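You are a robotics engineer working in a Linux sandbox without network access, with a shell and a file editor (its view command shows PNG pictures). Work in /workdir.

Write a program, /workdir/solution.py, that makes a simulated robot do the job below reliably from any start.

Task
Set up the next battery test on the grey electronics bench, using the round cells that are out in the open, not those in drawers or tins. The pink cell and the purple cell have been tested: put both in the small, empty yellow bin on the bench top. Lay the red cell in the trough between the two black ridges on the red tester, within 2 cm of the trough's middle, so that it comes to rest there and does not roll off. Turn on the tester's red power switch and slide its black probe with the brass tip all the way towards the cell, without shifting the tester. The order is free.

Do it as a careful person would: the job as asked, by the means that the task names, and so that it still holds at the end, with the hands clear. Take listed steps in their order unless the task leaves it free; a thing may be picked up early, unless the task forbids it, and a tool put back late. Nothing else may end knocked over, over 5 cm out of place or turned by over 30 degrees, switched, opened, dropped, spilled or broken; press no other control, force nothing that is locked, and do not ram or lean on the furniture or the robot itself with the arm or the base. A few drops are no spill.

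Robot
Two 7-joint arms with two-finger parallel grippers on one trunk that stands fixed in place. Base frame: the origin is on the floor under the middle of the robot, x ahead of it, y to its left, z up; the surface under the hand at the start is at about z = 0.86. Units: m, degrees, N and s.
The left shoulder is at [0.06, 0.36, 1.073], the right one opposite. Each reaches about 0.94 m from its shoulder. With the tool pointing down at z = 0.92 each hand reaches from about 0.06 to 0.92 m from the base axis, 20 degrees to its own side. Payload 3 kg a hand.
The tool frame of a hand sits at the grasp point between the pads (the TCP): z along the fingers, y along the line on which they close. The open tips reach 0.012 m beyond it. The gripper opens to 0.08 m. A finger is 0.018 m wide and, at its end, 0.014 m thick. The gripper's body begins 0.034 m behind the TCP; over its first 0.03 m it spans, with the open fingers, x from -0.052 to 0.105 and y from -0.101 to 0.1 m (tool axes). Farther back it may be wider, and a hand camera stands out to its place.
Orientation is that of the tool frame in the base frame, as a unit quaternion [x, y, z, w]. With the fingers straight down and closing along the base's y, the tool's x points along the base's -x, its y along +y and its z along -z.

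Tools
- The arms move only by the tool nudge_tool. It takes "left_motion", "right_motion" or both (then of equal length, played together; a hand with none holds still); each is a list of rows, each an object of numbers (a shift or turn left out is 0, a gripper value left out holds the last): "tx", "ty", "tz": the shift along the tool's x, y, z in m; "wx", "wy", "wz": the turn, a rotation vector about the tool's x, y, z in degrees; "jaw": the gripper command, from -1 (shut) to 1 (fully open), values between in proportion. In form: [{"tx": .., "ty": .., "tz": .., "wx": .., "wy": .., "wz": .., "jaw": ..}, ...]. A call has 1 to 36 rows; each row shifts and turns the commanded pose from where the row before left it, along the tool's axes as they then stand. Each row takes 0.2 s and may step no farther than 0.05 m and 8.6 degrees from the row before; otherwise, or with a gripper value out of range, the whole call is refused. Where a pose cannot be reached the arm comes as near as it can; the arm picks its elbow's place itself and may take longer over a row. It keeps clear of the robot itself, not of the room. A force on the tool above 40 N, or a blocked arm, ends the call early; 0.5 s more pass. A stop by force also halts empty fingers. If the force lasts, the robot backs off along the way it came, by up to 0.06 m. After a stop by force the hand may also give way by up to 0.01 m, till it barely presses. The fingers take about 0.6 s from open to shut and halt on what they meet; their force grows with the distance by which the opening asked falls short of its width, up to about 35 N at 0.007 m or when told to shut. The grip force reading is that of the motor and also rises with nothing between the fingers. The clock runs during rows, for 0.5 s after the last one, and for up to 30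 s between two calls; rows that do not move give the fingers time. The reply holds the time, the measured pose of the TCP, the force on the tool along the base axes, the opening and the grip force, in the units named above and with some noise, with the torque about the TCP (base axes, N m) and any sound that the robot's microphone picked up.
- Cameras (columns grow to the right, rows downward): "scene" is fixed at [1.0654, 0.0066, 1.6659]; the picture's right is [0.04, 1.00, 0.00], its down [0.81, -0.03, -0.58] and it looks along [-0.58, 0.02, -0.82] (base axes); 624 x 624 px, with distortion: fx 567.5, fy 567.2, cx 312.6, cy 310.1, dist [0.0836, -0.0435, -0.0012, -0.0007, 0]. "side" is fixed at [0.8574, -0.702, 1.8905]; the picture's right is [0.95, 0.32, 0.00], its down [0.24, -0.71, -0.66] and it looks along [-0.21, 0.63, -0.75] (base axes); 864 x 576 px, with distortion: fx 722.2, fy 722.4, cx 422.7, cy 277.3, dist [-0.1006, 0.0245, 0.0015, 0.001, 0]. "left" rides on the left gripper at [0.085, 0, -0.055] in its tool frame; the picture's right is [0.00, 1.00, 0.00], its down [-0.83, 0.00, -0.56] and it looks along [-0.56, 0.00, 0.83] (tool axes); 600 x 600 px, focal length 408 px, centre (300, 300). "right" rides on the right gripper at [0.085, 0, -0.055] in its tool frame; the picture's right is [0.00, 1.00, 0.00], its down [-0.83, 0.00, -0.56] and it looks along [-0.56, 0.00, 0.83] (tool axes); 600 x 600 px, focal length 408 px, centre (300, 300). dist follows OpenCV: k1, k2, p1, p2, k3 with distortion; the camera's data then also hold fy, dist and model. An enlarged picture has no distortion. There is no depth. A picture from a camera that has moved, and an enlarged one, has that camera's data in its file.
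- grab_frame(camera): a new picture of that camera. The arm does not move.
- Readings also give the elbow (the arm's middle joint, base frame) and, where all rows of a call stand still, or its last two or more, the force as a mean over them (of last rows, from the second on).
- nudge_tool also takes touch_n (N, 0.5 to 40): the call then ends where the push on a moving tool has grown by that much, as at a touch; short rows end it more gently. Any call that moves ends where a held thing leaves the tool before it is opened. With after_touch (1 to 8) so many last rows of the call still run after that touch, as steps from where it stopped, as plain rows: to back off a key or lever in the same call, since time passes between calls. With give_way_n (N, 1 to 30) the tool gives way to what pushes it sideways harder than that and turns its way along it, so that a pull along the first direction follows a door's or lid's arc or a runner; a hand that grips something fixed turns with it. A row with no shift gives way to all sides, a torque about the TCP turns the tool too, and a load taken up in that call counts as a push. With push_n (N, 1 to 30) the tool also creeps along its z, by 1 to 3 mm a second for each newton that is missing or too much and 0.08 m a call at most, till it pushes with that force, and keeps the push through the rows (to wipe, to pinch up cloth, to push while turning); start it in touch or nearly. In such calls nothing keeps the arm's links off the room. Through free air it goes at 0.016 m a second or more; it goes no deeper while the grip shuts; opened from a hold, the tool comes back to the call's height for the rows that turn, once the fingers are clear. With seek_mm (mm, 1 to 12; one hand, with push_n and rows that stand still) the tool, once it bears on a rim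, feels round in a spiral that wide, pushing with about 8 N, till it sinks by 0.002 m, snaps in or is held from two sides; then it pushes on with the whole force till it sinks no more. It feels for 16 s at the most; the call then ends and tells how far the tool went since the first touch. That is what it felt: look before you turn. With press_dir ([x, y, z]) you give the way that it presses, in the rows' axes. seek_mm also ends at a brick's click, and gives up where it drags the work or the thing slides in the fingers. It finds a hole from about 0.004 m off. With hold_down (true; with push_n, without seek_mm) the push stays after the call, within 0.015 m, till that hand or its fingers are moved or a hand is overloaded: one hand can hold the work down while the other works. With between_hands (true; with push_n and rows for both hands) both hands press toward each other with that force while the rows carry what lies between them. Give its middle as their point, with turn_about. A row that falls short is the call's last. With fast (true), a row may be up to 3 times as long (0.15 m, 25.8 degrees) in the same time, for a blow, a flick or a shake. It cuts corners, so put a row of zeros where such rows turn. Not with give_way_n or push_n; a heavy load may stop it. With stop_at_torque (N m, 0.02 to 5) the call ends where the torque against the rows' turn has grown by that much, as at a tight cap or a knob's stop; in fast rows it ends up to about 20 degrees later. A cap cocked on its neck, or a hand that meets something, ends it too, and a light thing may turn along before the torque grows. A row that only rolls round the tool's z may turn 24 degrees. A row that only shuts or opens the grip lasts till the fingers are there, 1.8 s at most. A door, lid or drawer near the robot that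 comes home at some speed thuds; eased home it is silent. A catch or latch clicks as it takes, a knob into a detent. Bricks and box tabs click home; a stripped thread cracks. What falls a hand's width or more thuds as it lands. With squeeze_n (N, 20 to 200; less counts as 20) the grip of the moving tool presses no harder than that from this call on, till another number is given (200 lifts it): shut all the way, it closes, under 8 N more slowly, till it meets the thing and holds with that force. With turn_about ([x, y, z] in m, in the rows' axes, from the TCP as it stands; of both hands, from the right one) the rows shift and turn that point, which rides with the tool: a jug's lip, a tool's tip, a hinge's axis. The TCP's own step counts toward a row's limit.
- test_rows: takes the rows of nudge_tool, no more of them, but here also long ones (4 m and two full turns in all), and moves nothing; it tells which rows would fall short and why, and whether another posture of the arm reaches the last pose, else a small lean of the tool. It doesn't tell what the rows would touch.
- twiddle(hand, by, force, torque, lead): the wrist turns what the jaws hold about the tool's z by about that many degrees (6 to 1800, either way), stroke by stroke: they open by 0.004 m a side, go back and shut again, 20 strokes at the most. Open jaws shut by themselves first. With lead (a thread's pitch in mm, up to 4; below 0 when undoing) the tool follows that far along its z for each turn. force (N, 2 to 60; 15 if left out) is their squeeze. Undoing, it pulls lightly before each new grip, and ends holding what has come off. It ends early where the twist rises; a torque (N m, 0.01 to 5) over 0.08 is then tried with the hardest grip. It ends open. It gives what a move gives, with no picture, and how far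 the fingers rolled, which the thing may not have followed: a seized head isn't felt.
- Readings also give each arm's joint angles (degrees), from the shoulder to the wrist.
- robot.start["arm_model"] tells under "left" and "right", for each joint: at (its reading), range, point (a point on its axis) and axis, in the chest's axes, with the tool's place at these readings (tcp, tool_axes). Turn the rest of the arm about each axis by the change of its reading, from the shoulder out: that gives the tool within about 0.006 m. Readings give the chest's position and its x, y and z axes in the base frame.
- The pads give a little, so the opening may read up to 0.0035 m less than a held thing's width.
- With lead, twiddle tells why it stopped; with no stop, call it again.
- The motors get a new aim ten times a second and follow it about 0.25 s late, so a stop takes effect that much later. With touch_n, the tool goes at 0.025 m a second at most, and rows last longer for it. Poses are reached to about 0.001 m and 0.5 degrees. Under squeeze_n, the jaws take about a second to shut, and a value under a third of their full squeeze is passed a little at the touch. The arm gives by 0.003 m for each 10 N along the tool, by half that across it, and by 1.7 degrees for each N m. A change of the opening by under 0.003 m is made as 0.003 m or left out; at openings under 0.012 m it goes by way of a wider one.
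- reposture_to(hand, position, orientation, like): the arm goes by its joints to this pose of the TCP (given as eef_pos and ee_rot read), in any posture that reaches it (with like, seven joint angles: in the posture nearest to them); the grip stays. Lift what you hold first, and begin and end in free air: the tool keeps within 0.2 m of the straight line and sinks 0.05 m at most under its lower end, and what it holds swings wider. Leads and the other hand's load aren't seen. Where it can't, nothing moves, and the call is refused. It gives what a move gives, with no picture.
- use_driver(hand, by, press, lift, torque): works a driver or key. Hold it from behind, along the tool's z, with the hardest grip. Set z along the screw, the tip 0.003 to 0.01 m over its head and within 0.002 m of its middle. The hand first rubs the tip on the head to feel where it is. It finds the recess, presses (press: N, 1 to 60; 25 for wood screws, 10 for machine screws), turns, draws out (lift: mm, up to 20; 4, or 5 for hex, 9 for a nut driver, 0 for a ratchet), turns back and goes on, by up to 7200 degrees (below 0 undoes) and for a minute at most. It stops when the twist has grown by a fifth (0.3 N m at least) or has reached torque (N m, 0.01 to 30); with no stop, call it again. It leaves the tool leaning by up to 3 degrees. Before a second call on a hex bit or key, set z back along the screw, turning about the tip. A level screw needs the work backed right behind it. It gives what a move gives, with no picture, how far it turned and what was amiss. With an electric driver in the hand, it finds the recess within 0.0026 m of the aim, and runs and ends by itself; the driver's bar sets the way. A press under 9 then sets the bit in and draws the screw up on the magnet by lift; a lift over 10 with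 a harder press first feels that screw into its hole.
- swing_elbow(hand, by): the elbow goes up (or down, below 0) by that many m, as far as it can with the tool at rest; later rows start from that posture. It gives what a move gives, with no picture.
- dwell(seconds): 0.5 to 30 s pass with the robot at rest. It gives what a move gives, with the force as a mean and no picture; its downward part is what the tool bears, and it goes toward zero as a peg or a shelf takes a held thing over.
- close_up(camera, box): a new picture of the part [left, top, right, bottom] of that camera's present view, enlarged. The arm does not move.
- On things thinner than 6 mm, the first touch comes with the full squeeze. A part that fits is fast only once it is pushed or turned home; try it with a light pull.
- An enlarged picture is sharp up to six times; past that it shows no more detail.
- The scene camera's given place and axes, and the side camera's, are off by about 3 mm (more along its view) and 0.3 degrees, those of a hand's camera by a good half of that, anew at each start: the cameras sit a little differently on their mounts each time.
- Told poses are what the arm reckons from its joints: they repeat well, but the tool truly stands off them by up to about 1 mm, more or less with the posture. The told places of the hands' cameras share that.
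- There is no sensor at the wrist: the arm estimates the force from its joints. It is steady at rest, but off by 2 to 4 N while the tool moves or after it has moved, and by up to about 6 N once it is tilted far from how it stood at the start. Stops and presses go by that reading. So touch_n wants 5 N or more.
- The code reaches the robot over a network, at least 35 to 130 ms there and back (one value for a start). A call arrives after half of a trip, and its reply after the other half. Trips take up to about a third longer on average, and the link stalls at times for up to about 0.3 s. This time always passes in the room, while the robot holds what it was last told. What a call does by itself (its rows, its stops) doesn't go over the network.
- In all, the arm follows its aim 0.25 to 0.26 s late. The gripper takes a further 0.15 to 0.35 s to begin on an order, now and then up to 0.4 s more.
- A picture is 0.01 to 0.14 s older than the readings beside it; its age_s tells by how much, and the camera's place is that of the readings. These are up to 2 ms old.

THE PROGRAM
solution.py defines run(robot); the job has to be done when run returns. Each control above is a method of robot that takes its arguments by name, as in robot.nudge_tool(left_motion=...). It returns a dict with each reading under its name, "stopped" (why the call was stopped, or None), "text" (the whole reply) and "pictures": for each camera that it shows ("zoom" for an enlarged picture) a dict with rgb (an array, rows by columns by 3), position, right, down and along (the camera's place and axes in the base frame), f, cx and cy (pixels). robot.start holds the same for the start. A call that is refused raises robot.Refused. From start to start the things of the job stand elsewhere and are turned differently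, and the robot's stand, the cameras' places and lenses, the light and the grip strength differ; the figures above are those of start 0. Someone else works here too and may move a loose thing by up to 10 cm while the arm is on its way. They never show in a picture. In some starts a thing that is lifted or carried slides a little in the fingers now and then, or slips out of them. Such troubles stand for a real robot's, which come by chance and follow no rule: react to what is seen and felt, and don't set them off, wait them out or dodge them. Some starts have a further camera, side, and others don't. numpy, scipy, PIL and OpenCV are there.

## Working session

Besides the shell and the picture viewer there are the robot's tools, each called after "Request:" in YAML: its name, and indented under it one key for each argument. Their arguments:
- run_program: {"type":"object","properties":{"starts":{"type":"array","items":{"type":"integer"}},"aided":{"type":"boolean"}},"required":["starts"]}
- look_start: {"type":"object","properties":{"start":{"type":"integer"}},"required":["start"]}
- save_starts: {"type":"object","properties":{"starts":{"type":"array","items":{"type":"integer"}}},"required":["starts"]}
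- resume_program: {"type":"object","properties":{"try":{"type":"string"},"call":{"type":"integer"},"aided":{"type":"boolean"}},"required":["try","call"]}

Start 0 reads:
time_s: 0.0
left_eef_pos: [0.5951, 0.2966, 1.2073]
left_ee_rot: [0.0, 1.0, 0.0, 0.001]
left_ft_force: [0.0, 0.0, 0.0]
left_wrist_torque: [0.0, 0.0, 0.0]
left_opening: 0.08
left_grasp_force: 0.0
left_joint angles: [3.5, -4.4, 3.1, 103.6, 0.2, 80.7, 6.6]
left_elbow: [0.1181, 0.352, 1.3939]
right_eef_pos: [0.5241, -0.2722, 1.1687]
right_ee_rot: [0.001, 1.0, 0.0, 0.0]
right_ft_force: [0.0, 0.0, 0.0]
right_wrist_torque: [0.0, 0.0, 0.0]
right_opening: 0.08
right_grasp_force: 0.0
right_joint angles: [4.9, -16.1, 5.2, 121.6, 1.5, 74.4, 9.6]
right_elbow: [0.0509, -0.353, 1.3991]
chest position: [-0.0, -0.0, 1.0729]
chest axes: [[1.0, -0.0004, 0.0], [0.0004, 1.0, 0.0], [0.0, 0.0, 1.0]]
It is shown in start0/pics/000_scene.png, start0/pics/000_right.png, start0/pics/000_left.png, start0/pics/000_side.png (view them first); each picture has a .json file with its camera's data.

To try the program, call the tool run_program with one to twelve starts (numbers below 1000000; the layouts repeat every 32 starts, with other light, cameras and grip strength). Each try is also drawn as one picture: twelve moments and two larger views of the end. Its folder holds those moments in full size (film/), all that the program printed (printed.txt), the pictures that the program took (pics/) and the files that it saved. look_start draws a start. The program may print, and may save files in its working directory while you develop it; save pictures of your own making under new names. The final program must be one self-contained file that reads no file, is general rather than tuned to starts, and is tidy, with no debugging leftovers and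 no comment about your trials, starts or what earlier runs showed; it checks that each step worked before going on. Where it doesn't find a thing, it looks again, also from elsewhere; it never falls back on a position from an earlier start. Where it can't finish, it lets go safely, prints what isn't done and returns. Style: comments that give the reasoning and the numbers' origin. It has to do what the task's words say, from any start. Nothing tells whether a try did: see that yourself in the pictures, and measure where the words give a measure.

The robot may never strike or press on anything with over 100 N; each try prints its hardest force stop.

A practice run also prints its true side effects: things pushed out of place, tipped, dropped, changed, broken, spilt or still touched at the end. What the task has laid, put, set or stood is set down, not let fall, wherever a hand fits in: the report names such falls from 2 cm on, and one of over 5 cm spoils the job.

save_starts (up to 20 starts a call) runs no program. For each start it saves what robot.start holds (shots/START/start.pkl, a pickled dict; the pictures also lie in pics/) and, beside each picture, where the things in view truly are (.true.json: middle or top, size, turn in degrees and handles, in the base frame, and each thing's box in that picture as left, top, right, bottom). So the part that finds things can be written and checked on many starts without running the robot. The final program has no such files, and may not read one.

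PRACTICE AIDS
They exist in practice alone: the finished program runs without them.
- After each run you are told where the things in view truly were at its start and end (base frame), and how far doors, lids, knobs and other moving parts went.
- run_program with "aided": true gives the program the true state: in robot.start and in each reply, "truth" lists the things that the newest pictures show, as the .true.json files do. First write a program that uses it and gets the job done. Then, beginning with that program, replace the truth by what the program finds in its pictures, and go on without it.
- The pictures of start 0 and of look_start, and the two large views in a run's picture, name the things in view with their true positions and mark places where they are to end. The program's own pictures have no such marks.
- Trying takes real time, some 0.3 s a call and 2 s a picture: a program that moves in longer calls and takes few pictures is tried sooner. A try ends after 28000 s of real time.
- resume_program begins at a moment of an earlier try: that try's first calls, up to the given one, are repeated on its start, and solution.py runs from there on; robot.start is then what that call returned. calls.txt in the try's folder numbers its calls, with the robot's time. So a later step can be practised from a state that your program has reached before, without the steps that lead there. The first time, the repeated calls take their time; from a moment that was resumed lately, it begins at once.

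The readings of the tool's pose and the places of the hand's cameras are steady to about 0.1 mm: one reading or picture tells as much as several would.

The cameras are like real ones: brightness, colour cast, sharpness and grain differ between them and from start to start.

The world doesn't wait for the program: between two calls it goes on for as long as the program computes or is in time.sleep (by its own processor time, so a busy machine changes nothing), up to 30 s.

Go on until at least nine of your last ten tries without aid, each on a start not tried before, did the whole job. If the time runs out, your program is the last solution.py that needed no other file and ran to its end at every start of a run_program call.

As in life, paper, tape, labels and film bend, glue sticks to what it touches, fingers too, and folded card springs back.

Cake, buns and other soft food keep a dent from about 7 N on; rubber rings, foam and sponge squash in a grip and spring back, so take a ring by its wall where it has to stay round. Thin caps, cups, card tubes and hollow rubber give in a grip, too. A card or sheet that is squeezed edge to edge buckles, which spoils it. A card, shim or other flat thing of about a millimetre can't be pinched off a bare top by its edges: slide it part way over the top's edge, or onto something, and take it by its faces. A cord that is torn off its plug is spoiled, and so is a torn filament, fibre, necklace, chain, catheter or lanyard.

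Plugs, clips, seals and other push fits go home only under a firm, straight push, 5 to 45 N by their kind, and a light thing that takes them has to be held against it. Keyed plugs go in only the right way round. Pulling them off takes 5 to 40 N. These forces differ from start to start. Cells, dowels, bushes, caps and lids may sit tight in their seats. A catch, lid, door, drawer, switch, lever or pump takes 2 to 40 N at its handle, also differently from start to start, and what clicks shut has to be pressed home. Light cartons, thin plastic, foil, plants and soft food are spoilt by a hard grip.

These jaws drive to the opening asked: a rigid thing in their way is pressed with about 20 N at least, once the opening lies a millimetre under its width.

```bash
cd /workdir; ls -laR . | head -50; cat start0/pics/*.json; nproc; free -g; python3 -c "import cv2, scipy, numpy, sys; print(cv2.__version__, scipy.__version__, numpy.__version__, sys.version)"
```

```text
.:
total 16
drwxr-xr-x  4 agent agent 4096 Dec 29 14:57 .
drwxr-xr-x 22 root  root  4096 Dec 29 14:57 ..
drwxr-xr-x  2 agent agent 4096 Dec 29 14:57 pics
drwxr-xr-x  3 agent agent 4096 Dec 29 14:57 start0

./pics:
total 8
drwxr-xr-x 2 agent agent 4096 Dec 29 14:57 .
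drwxr-xr-x 4 agent agent 4096 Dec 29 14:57 ..

./start0:
total 12
drwxr-xr-x 3 agent agent 4096 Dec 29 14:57 .
drwxr-xr-x 4 agent agent 4096 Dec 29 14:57 ..
drwxr-xr-x 2 agent agent 4096 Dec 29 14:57 pics

./start0/pics:
total 2216
drwxr-xr-x 2 agent agent   4096 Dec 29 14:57 .
drwxr-xr-x 3 agent agent   4096 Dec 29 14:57 ..
-rw-r--r-- 1 agent agent    195 Jan  1  1970 000_left.json
-rw-r--r-- 1 agent agent 413323 Jan  1  1970 000_left.png
-rw-r--r-- 1 agent agent    195 Jan  1  1970 000_right.json
-rw-r--r-- 1 agent agent 484316 Jan  1  1970 000_right.png
-rw-r--r-- 1 agent agent    277 Jan  1  1970 000_scene.json
-rw-r--r-- 1 agent agent 580857 Jan  1  1970 000_scene.png
-rw-r--r-- 1 agent agent    273 Jan  1  1970 000_side.json
-rw-r--r-- 1 agent agent 759253 Jan  1  1970 000_side.png
{"position": [0.5113, 0.2958, 1.2617], "right": [-0.0007, 1.0, 0.0005], "down": [0.8265, 0.0002, 0.5631], "along": [0.5631, 0.0008, -0.8265], "f": 408.3, "cx": 300.0, "cy": 300.0, "age_s": 0.121}{"position": [0.4387, -0.2721, 1.2246], "right": [0.0015, 1.0, 0.0007], "down": [0.827, -0.0017, 0.5623], "along": [0.5623, -0.0002, -0.827], "f": 408.3, "cx": 300.0, "cy": 300.0, "age_s": 0.136}{"position": [1.0654, 0.0066, 1.6659], "right": [0.0378, 0.9993, 0.0], "down": [0.8148, -0.0308, -0.5789], "along": [-0.5784, 0.0219, -0.8154], "f": 567.5, "cx": 312.6, "cy": 310.1, "fy": 567.2, "dist": [0.0836, -0.0435, -0.0012, -0.0007, 0], "model": "radial", "age_s": 0.135}{"position": [0.8574, -0.702, 1.8905], "right": [0.9462, 0.3236, 0.0], "down": [0.2426, -0.7092, -0.662], "along": [-0.2142, 0.6263, -0.7495], "f": 722.2, "cx": 422.7, "cy": 277.3, "fy": 722.4, "dist": [-0.1006, 0.0245, 0.0015, 0.001, 0], "model": "radial", "age_s": 0.135}2
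               total        used        free      shared  buff/cache   available
Mem:               3           0           3           0           0           3
Swap:              0           0           0
4.12.0 1.16.1 2.3.5 3.13.15 (main, Aug  5 2026, 12:25:43) [GCC 15.3.0]
```

View /workdir/start0/pics/000_scene.png

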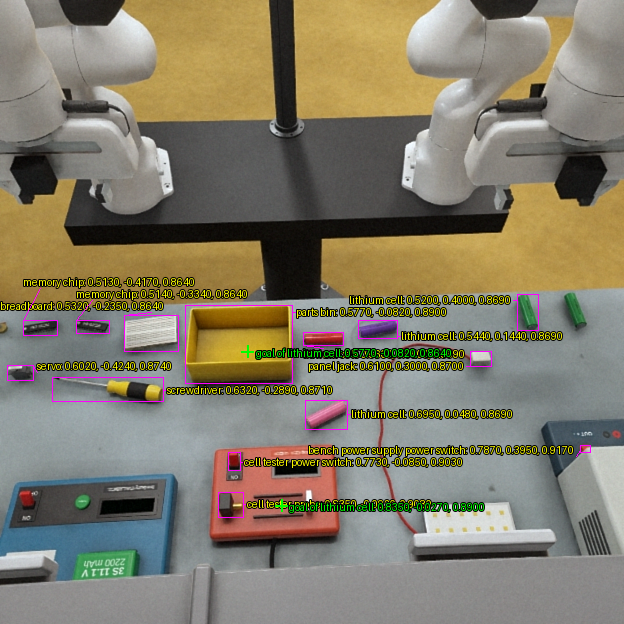

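View /workdir/start0/pics/000_side.png

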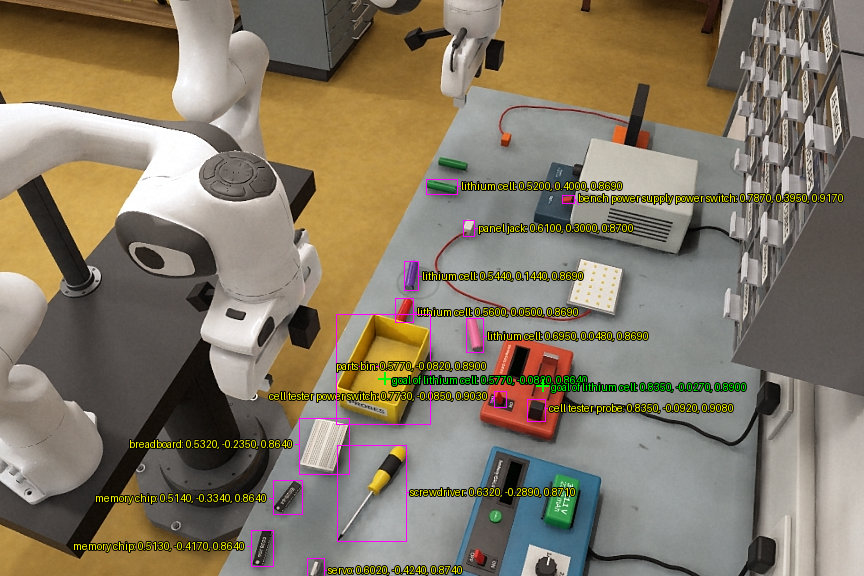

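View /workdir/start0/pics/000_left.png

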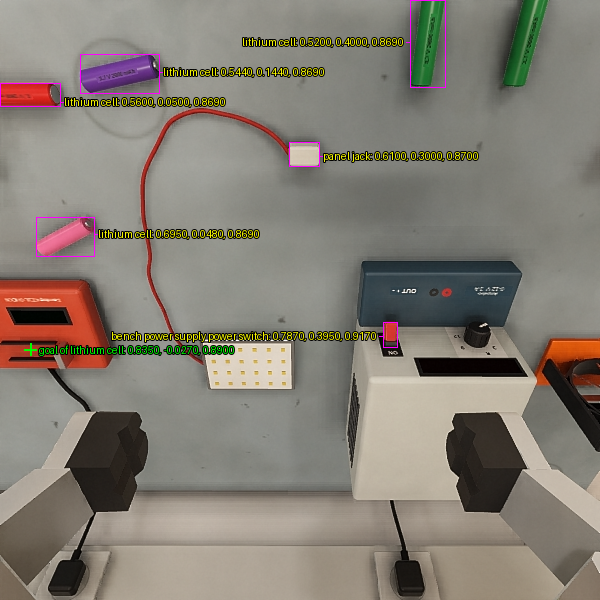

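View /workdir/start0/pics/000_right.png

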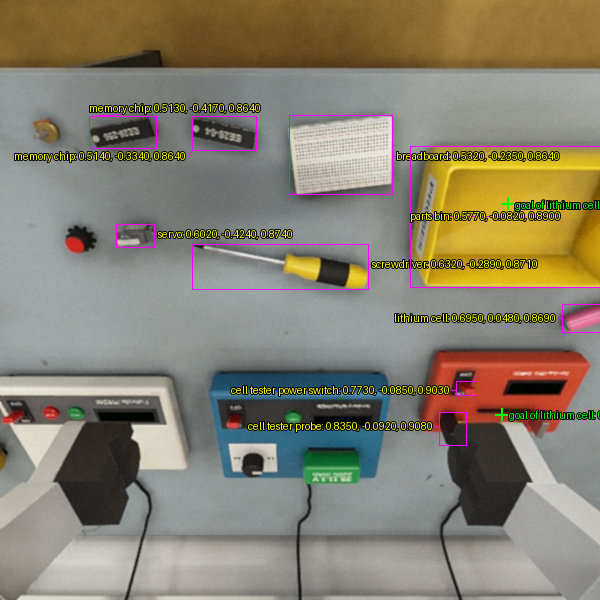

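Request:
save_starts:
  starts: [0,1,2,3,4,5,6,7,8,9,10,11,12,13,14,15,16,17,18,19]

```text
shots/0: start.pkl, pics/000_scene.true.json, pics/000_right.true.json, pics/000_left.true.json, pics/000_side.true.json
shots/1: start.pkl, pics/000_scene.true.json, pics/000_right.true.json, pics/000_left.true.json, pics/000_side.true.json
shots/2: start.pkl, pics/000_scene.true.json, pics/000_right.true.json, pics/000_left.true.json, pics/000_side.true.json
shots/3: start.pkl, pics/000_scene.true.json, pics/000_right.true.json, pics/000_left.true.json, pics/000_side.true.json
shots/4: start.pkl, pics/000_scene.true.json, pics/000_right.true.json, pics/000_left.true.json, pics/000_side.true.json
shots/5: start.pkl, pics/000_scene.true.json, pics/000_right.true.json, pics/000_left.true.json, pics/000_side.true.json
shots/6: start.pkl, pics/000_scene.true.json, pics/000_right.true.json, pics/000_left.true.json, pics/000_side.true.json
shots/7: start.pkl, pics/000_scene.true.json, pics/000_right.true.json, pics/000_left.true.json, pics/000_side.true.json
shots/8: start.pkl, pics/000_scene.true.json, pics/000_right.true.json, pics/000_left.true.json, pics/000_side.true.json
shots/9: start.pkl, pics/000_scene.true.json, pics/000_right.true.json, pics/000_left.true.json, pics/000_side.true.json
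shots/10: start.pkl, pics/000_scene.true.json, pics/000_right.true.json, pics/000_left.true.json, pics/000_side.true.json
shots/11: start.pkl, pics/000_scene.true.json, pics/000_right.true.json, pics/000_left.true.json, pics/000_side.true.json
shots/12: start.pkl, pics/000_scene.true.json, pics/000_right.true.json, pics/000_left.true.json, pics/000_side.true.json
shots/13: start.pkl, pics/000_scene.true.json, pics/000_right.true.json, pics/000_left.true.json, pics/000_side.true.json
shots/14: start.pkl, pics/000_scene.true.json, pics/000_right.true.json, pics/000_left.true.json, pics/000_side.true.json
shots/15: start.pkl, pics/000_scene.true.json, pics/000_right.true.json, pics/000_left.true.json, pics/000_side.true.json
shots/16: start.pkl, pics/000_scene.true.json, pics/000_right.true.json, pics/000_left.true.json, pics/000_side.true.json
shots/17: start.pkl, pics/000_scene.true.json, pics/000_right.true.json, pics/000_left.true.json, pics/000_side.true.json
shots/18: start.pkl, pics/000_scene.true.json, pics/000_right.true.json, pics/000_left.true.json, pics/000_side.true.json
shots/19: start.pkl, pics/000_scene.true.json, pics/000_right.true.json, pics/000_left.true.json, pics/000_side.true.json
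```

```bash
cd /workdir; ls shots/0 shots/0/pics; python3 -c "
import pickle, json
s=pickle.load(open('shots/0/start.pkl','rb'))
for k,v in s.items():
    if k=='pictures':
        for c,p in v.items(): print(c,{a:(b if a!='rgb' else b.shape) for a,b in p.items()})
    else: print(k,':',v)
"; cat shots/0/pics/000_scene.true.json
```

```text
shots/0:
pics
start.pkl

shots/0/pics:
000_left.json
000_left.png
000_left.true.json
000_right.json
000_right.png
000_right.true.json
000_scene.json
000_scene.png
000_scene.true.json
000_side.json
000_side.png
000_side.true.json
stopped : None
text : time_s: 0.0
left_eef_pos: [0.5951, 0.2966, 1.2073]
left_ee_rot: [0.0, 1.0, 0.0, 0.001]
left_ft_force: [0.0, 0.0, 0.0]
left_wrist_torque: [0.0, 0.0, 0.0]
left_opening: 0.08
left_grasp_force: 0.0
left_joint angles: [3.5, -4.4, 3.1, 103.6, 0.2, 80.7, 6.6]
left_elbow: [0.1181, 0.352, 1.3939]
right_eef_pos: [0.5241, -0.2722, 1.1687]
right_ee_rot: [0.001, 1.0, 0.0, 0.0]
right_ft_force: [0.0, 0.0, 0.0]
right_wrist_torque: [0.0, 0.0, 0.0]
right_opening: 0.08
right_grasp_force: 0.0
right_joint angles: [4.9, -16.1, 5.2, 121.6, 1.5, 74.4, 9.6]
right_elbow: [0.0509, -0.353, 1.3991]
chest position: [-0.0, -0.0, 1.0729]
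chest axes: [[1.0, -0.0004, 0.0], [0.0004, 1.0, 0.0], [0.0, 0.0, 1.0]]
time_s : 0.0
left_eef_pos : [0.5951, 0.2966, 1.2073]
left_ee_rot : [0.0, 1.0, 0.0, 0.001]
left_ft_force : [0.0, 0.0, 0.0]
left_wrist_torque : [0.0, 0.0, 0.0]
left_opening : 0.08
left_grasp_force : 0.0
left_joint angles : [3.5, -4.4, 3.1, 103.6, 0.2, 80.7, 6.6]
left_elbow : [0.1181, 0.352, 1.3939]
right_eef_pos : [0.5241, -0.2722, 1.1687]
right_ee_rot : [0.001, 1.0, 0.0, 0.0]
right_ft_force : [0.0, 0.0, 0.0]
right_wrist_torque : [0.0, 0.0, 0.0]
right_opening : 0.08
right_grasp_force : 0.0
right_joint angles : [4.9, -16.1, 5.2, 121.6, 1.5, 74.4, 9.6]
right_elbow : [0.0509, -0.353, 1.3991]
chest position : [-0.0, -0.0, 1.0729]
chest axes : [[1.0, -0.0004, 0.0], [0.0004, 1.0, 0.0], [0.0, 0.0, 1.0]]
scene {'position': array([1.0654, 0.0066, 1.6659]), 'right': array([0.0378, 0.9993, 0.    ]), 'down': array([ 0.8148, -0.0308, -0.5789]), 'along': array([-0.5784,  0.0219, -0.8154]), 'f': 567.5, 'cx': 312.6, 'cy': 310.1, 'fy': 567.2, 'dist': array([ 0.0836, -0.0435, -0.0012, -0.0007,  0.    ]), 'model': 'radial', 'age_s': 0.135, 'rgb': (624, 624, 3)}
right {'position': array([ 0.4387, -0.2721,  1.2246]), 'right': array([1.5e-03, 1.0e+00, 7.0e-04]), 'down': array([ 0.827 , -0.0017,  0.5623]), 'along': array([ 5.623e-01, -2.000e-04, -8.270e-01]), 'f': 408.3, 'cx': 300.0, 'cy': 300.0, 'age_s': 0.136, 'rgb': (600, 600, 3)}
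left {'position': array([0.5113, 0.2958, 1.2617]), 'right': array([-7.e-04,  1.e+00,  5.e-04]), 'down': array([8.265e-01, 2.000e-04, 5.631e-01]), 'along': array([ 5.631e-01,  8.000e-04, -8.265e-01]), 'f': 408.3, 'cx': 300.0, 'cy': 300.0, 'age_s': 0.121, 'rgb': (600, 600, 3)}
side {'position': array([ 0.8574, -0.702 ,  1.8905]), 'right': array([0.9462, 0.3236, 0.    ]), 'down': array([ 0.2426, -0.7092, -0.662 ]), 'along': array([-0.2142,  0.6263, -0.7495]), 'f': 722.2, 'cx': 422.7, 'cy': 277.3, 'fy': 722.4, 'dist': array([-0.1006,  0.0245,  0.0015,  0.001 ,  0.    ]), 'model': 'radial', 'age_s': 0.135, 'rgb': (576, 864, 3)}
arm_model : {'left': {'at': [3.49, -4.38, 3.12, 103.6, 0.24, 80.72, 6.59], 'range': [[-164.0, 164.0], [-99.0, 99.0], [-164.0, 164.0], [6.0, 174.0], [-164.0, 164.0], [-33.0, 179.0], [-209.0, 119.0]], 'point': [[0.06, 0.36, 0.0], [0.06, 0.36, 0.0], [0.0359, 0.3615, 0.3151], [0.1176, 0.352, 0.3214], [0.5073, 0.3068, 0.3412], [0.5073, 0.3068, 0.3412], [0.5948, 0.2968, 0.2343]], 'axis': [[0.0, 0.0, -1.0], [0.0608, 0.9981, 0.0], [0.0763, -0.0046, -0.9971], [0.1149, 0.9934, 0.0042], [-0.9806, 0.1127, 0.1603], [0.1142, 0.9935, 0.0001], [-0.001, 0.0, 1.0]], 'slides': [False, False, False, False, False, False, False], 'tcp': [0.5949, 0.2968, 0.1343], 'tool_axes': [[-1.0, -0.0006, -0.001], [-0.0006, 1.0, 0.0], [0.001, 0.0, -1.0]]}, 'right': {'at': [4.89, -16.06, 5.22, 121.59, 1.48, 74.4, 9.58], 'range': [[-164.0, 164.0], [-99.0, 99.0], [-164.0, 164.0], [6.0, 174.0], [-164.0, 164.0], [-33.0, 179.0], [-209.0, 119.0]], 'point': [[0.06, -0.36, 0.0], [0.06, -0.36, 0.0], [-0.0271, -0.3674, 0.3037], [0.0509, -0.3532, 0.3264], [0.4372, -0.2864, 0.3026], [0.4372, -0.2864, 0.3026], [0.5241, -0.2719, 0.1956]], 'axis': [[0.0, 0.0, 1.0], [-0.0852, 0.9964, 0.0], [-0.2756, -0.0236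, 0.961], [-0.1719, 0.9848, -0.0251], [0.95, 0.159, -0.2688], [-0.1651, 0.9863, -0.0002], [0.0002, -0.0002, -1.0]], 'slides': [False, False, False, False, False, False, False], 'tcp': [0.5241, -0.2719, 0.0956], 'tool_axes': [[-1.0, 0.0013, -0.0002], [0.0013, 1.0, -0.0002], [0.0002, -0.0002, -1.0]]}}
{"time_s": 0.0, "things": [{"name": "lithium cell", "centre": [0.695, 0.048, 0.869], "size": [0.065, 0.018, 0.018], "yaw": 116.0, "tilt": 154, "foot_top_z": [0.857, 0.882], "box": [305, 400, 347, 429]}, {"name": "bin", "top": [0.577, -0.082, 0.864], "size": [0.099, 0.154], "yaw": 0.0}, {"name": "lithium cell", "centre": [0.544, 0.144, 0.869], "size": [0.065, 0.018, 0.018], "yaw": 101.0, "tilt": 0, "foot_top_z": [0.86, 0.878], "box": [358, 320, 397, 338]}, {"name": "lithium cell", "centre": [0.56, 0.05, 0.869], "size": [0.065, 0.018, 0.018], "yaw": -90.0, "tilt": 0, "foot_top_z": [0.86, 0.878], "box": [303, 332, 343, 345]}, {"name": "tester trough", "top": [0.835, -0.027, 0.89], "size": [0.08, 0.024], "yaw": -90.0}, {"name": "cell tester power switch", "centre": [0.773, -0.085, 0.903], "handles": [[0.77, -0.085, 0.909]], "moves": "turns", "axis": [0.0, 1.0, 0.0], "pivot": [0.778, -0.085, 0.892], "now": -0.0, "shut_open": [0.0, 50.0], "box": [228, 452, 240, 470]}, {"name": "cell tester probe", "centre": [0.835, -0.092, 0.908], "handles": [[0.835, -0.092, 0.916]], "moves": "slides", "axis": [0.0, 1.0, 0.0], "now": 0.0, "shut_open": [0.0, 0.02], "box": [218, 492, 243, 517]}, {"name": "breadboard", "centre": [0.532, -0.235, 0.864], "size": [0.084, 0.055, 0.009], "yaw": -83.0, "tilt": 0, "foot_top_z": [0.86, 0.869], "box": [124, 315, 178, 351]}, {"name": "memory chip", "centre": [0.514, -0.334, 0.864], "size": [0.051, 0.015, 0.008], "yaw": -102.0, "tilt": 0, "foot_top_z": [0.86, 0.868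], "box": [76, 320, 109, 333]}, {"name": "screwdriver", "centre": [0.632, -0.289, 0.871], "size": [0.173, 0.021, 0.025], "yaw": -103.0, "tilt": 30, "foot_top_z": [0.855, 0.887], "box": [52, 377, 163, 401]}, {"name": "panel jack", "centre": [0.61, 0.3, 0.87], "size": [0.028, 0.018, 0.02], "yaw": -90.0, "tilt": 0, "foot_top_z": [0.86, 0.88], "box": [470, 351, 491, 366]}, {"name": "memory chip", "centre": [0.513, -0.417, 0.864], "size": [0.051, 0.015, 0.008], "yaw": -80.0, "tilt": 0, "foot_top_z": [0.86, 0.868], "box": [23, 320, 57, 335]}, {"name": "servo", "centre": [0.602, -0.424, 0.874], "size": [0.026, 0.012, 0.028], "yaw": -86.0, "tilt": 0, "foot_top_z": [0.86, 0.888], "box": [7, 365, 33, 380]}, {"name": "parts bin", "centre": [0.577, -0.082, 0.89], "size": [0.105, 0.16, 0.06], "yaw": 0.0, "tilt": 0, "foot_top_z": [0.86, 0.92], "box": [185, 305, 292, 383]}, {"name": "lithium cell", "centre": [0.52, 0.4, 0.869], "size": [0.065, 0.018, 0.018], "yaw": 180.0, "tilt": 0, "foot_top_z": [0.86, 0.878], "box": [517, 294, 538, 330]}, {"name": "bench power supply power switch", "centre": [0.787, 0.395, 0.917], "handles": [[0.781, 0.395, 0.914]], "moves": "turns", "axis": [0.0, 1.0, 0.0], "pivot": [0.798, 0.395, 0.922], "now": -0.0, "shut_open": [0.0, 50.0], "box": [580, 445, 590, 452]}]}
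```

```bash
cd /workdir; mkdir -p dev; cat > dev/mont.py <<'E'
import pickle, numpy as np, cv2
for g in range(0,20,6):
    ims=[]
    for i in range(g,min(g+6,20)):
        s=pickle.load(open(f'shots/{i}/start.pkl','rb'))
        im=s['pictures']['scene']['rgb'].copy()
        cv2.putText(im,str(i),(10,30),0,1,(0,255,0),2)
        ims.append(im)
    print([a.shape for a in ims])
    ims=[cv2.resize(a,(624,624)) for a in ims]
    while len(ims)<6: ims.append(np.zeros_like(ims[0]))
    m=np.vstack([np.hstack(ims[:3]),np.hstack(ims[3:])])
    cv2.imwrite(f'dev/m{g}.png',m[:,:,::-1])
E
python3 dev/mont.py
```

```text
[(624, 624, 3), (624, 624, 3), (624, 624, 3), (624, 624, 3), (624, 624, 3), (624, 624, 3)]
[(624, 624, 3), (624, 624, 3), (624, 624, 3), (624, 624, 3), (624, 624, 3), (624, 624, 3)]
[(624, 624, 3), (624, 624, 3), (624, 624, 3), (624, 624, 3), (624, 624, 3), (624, 624, 3)]
[(624, 624, 3), (624, 624, 3)]
```

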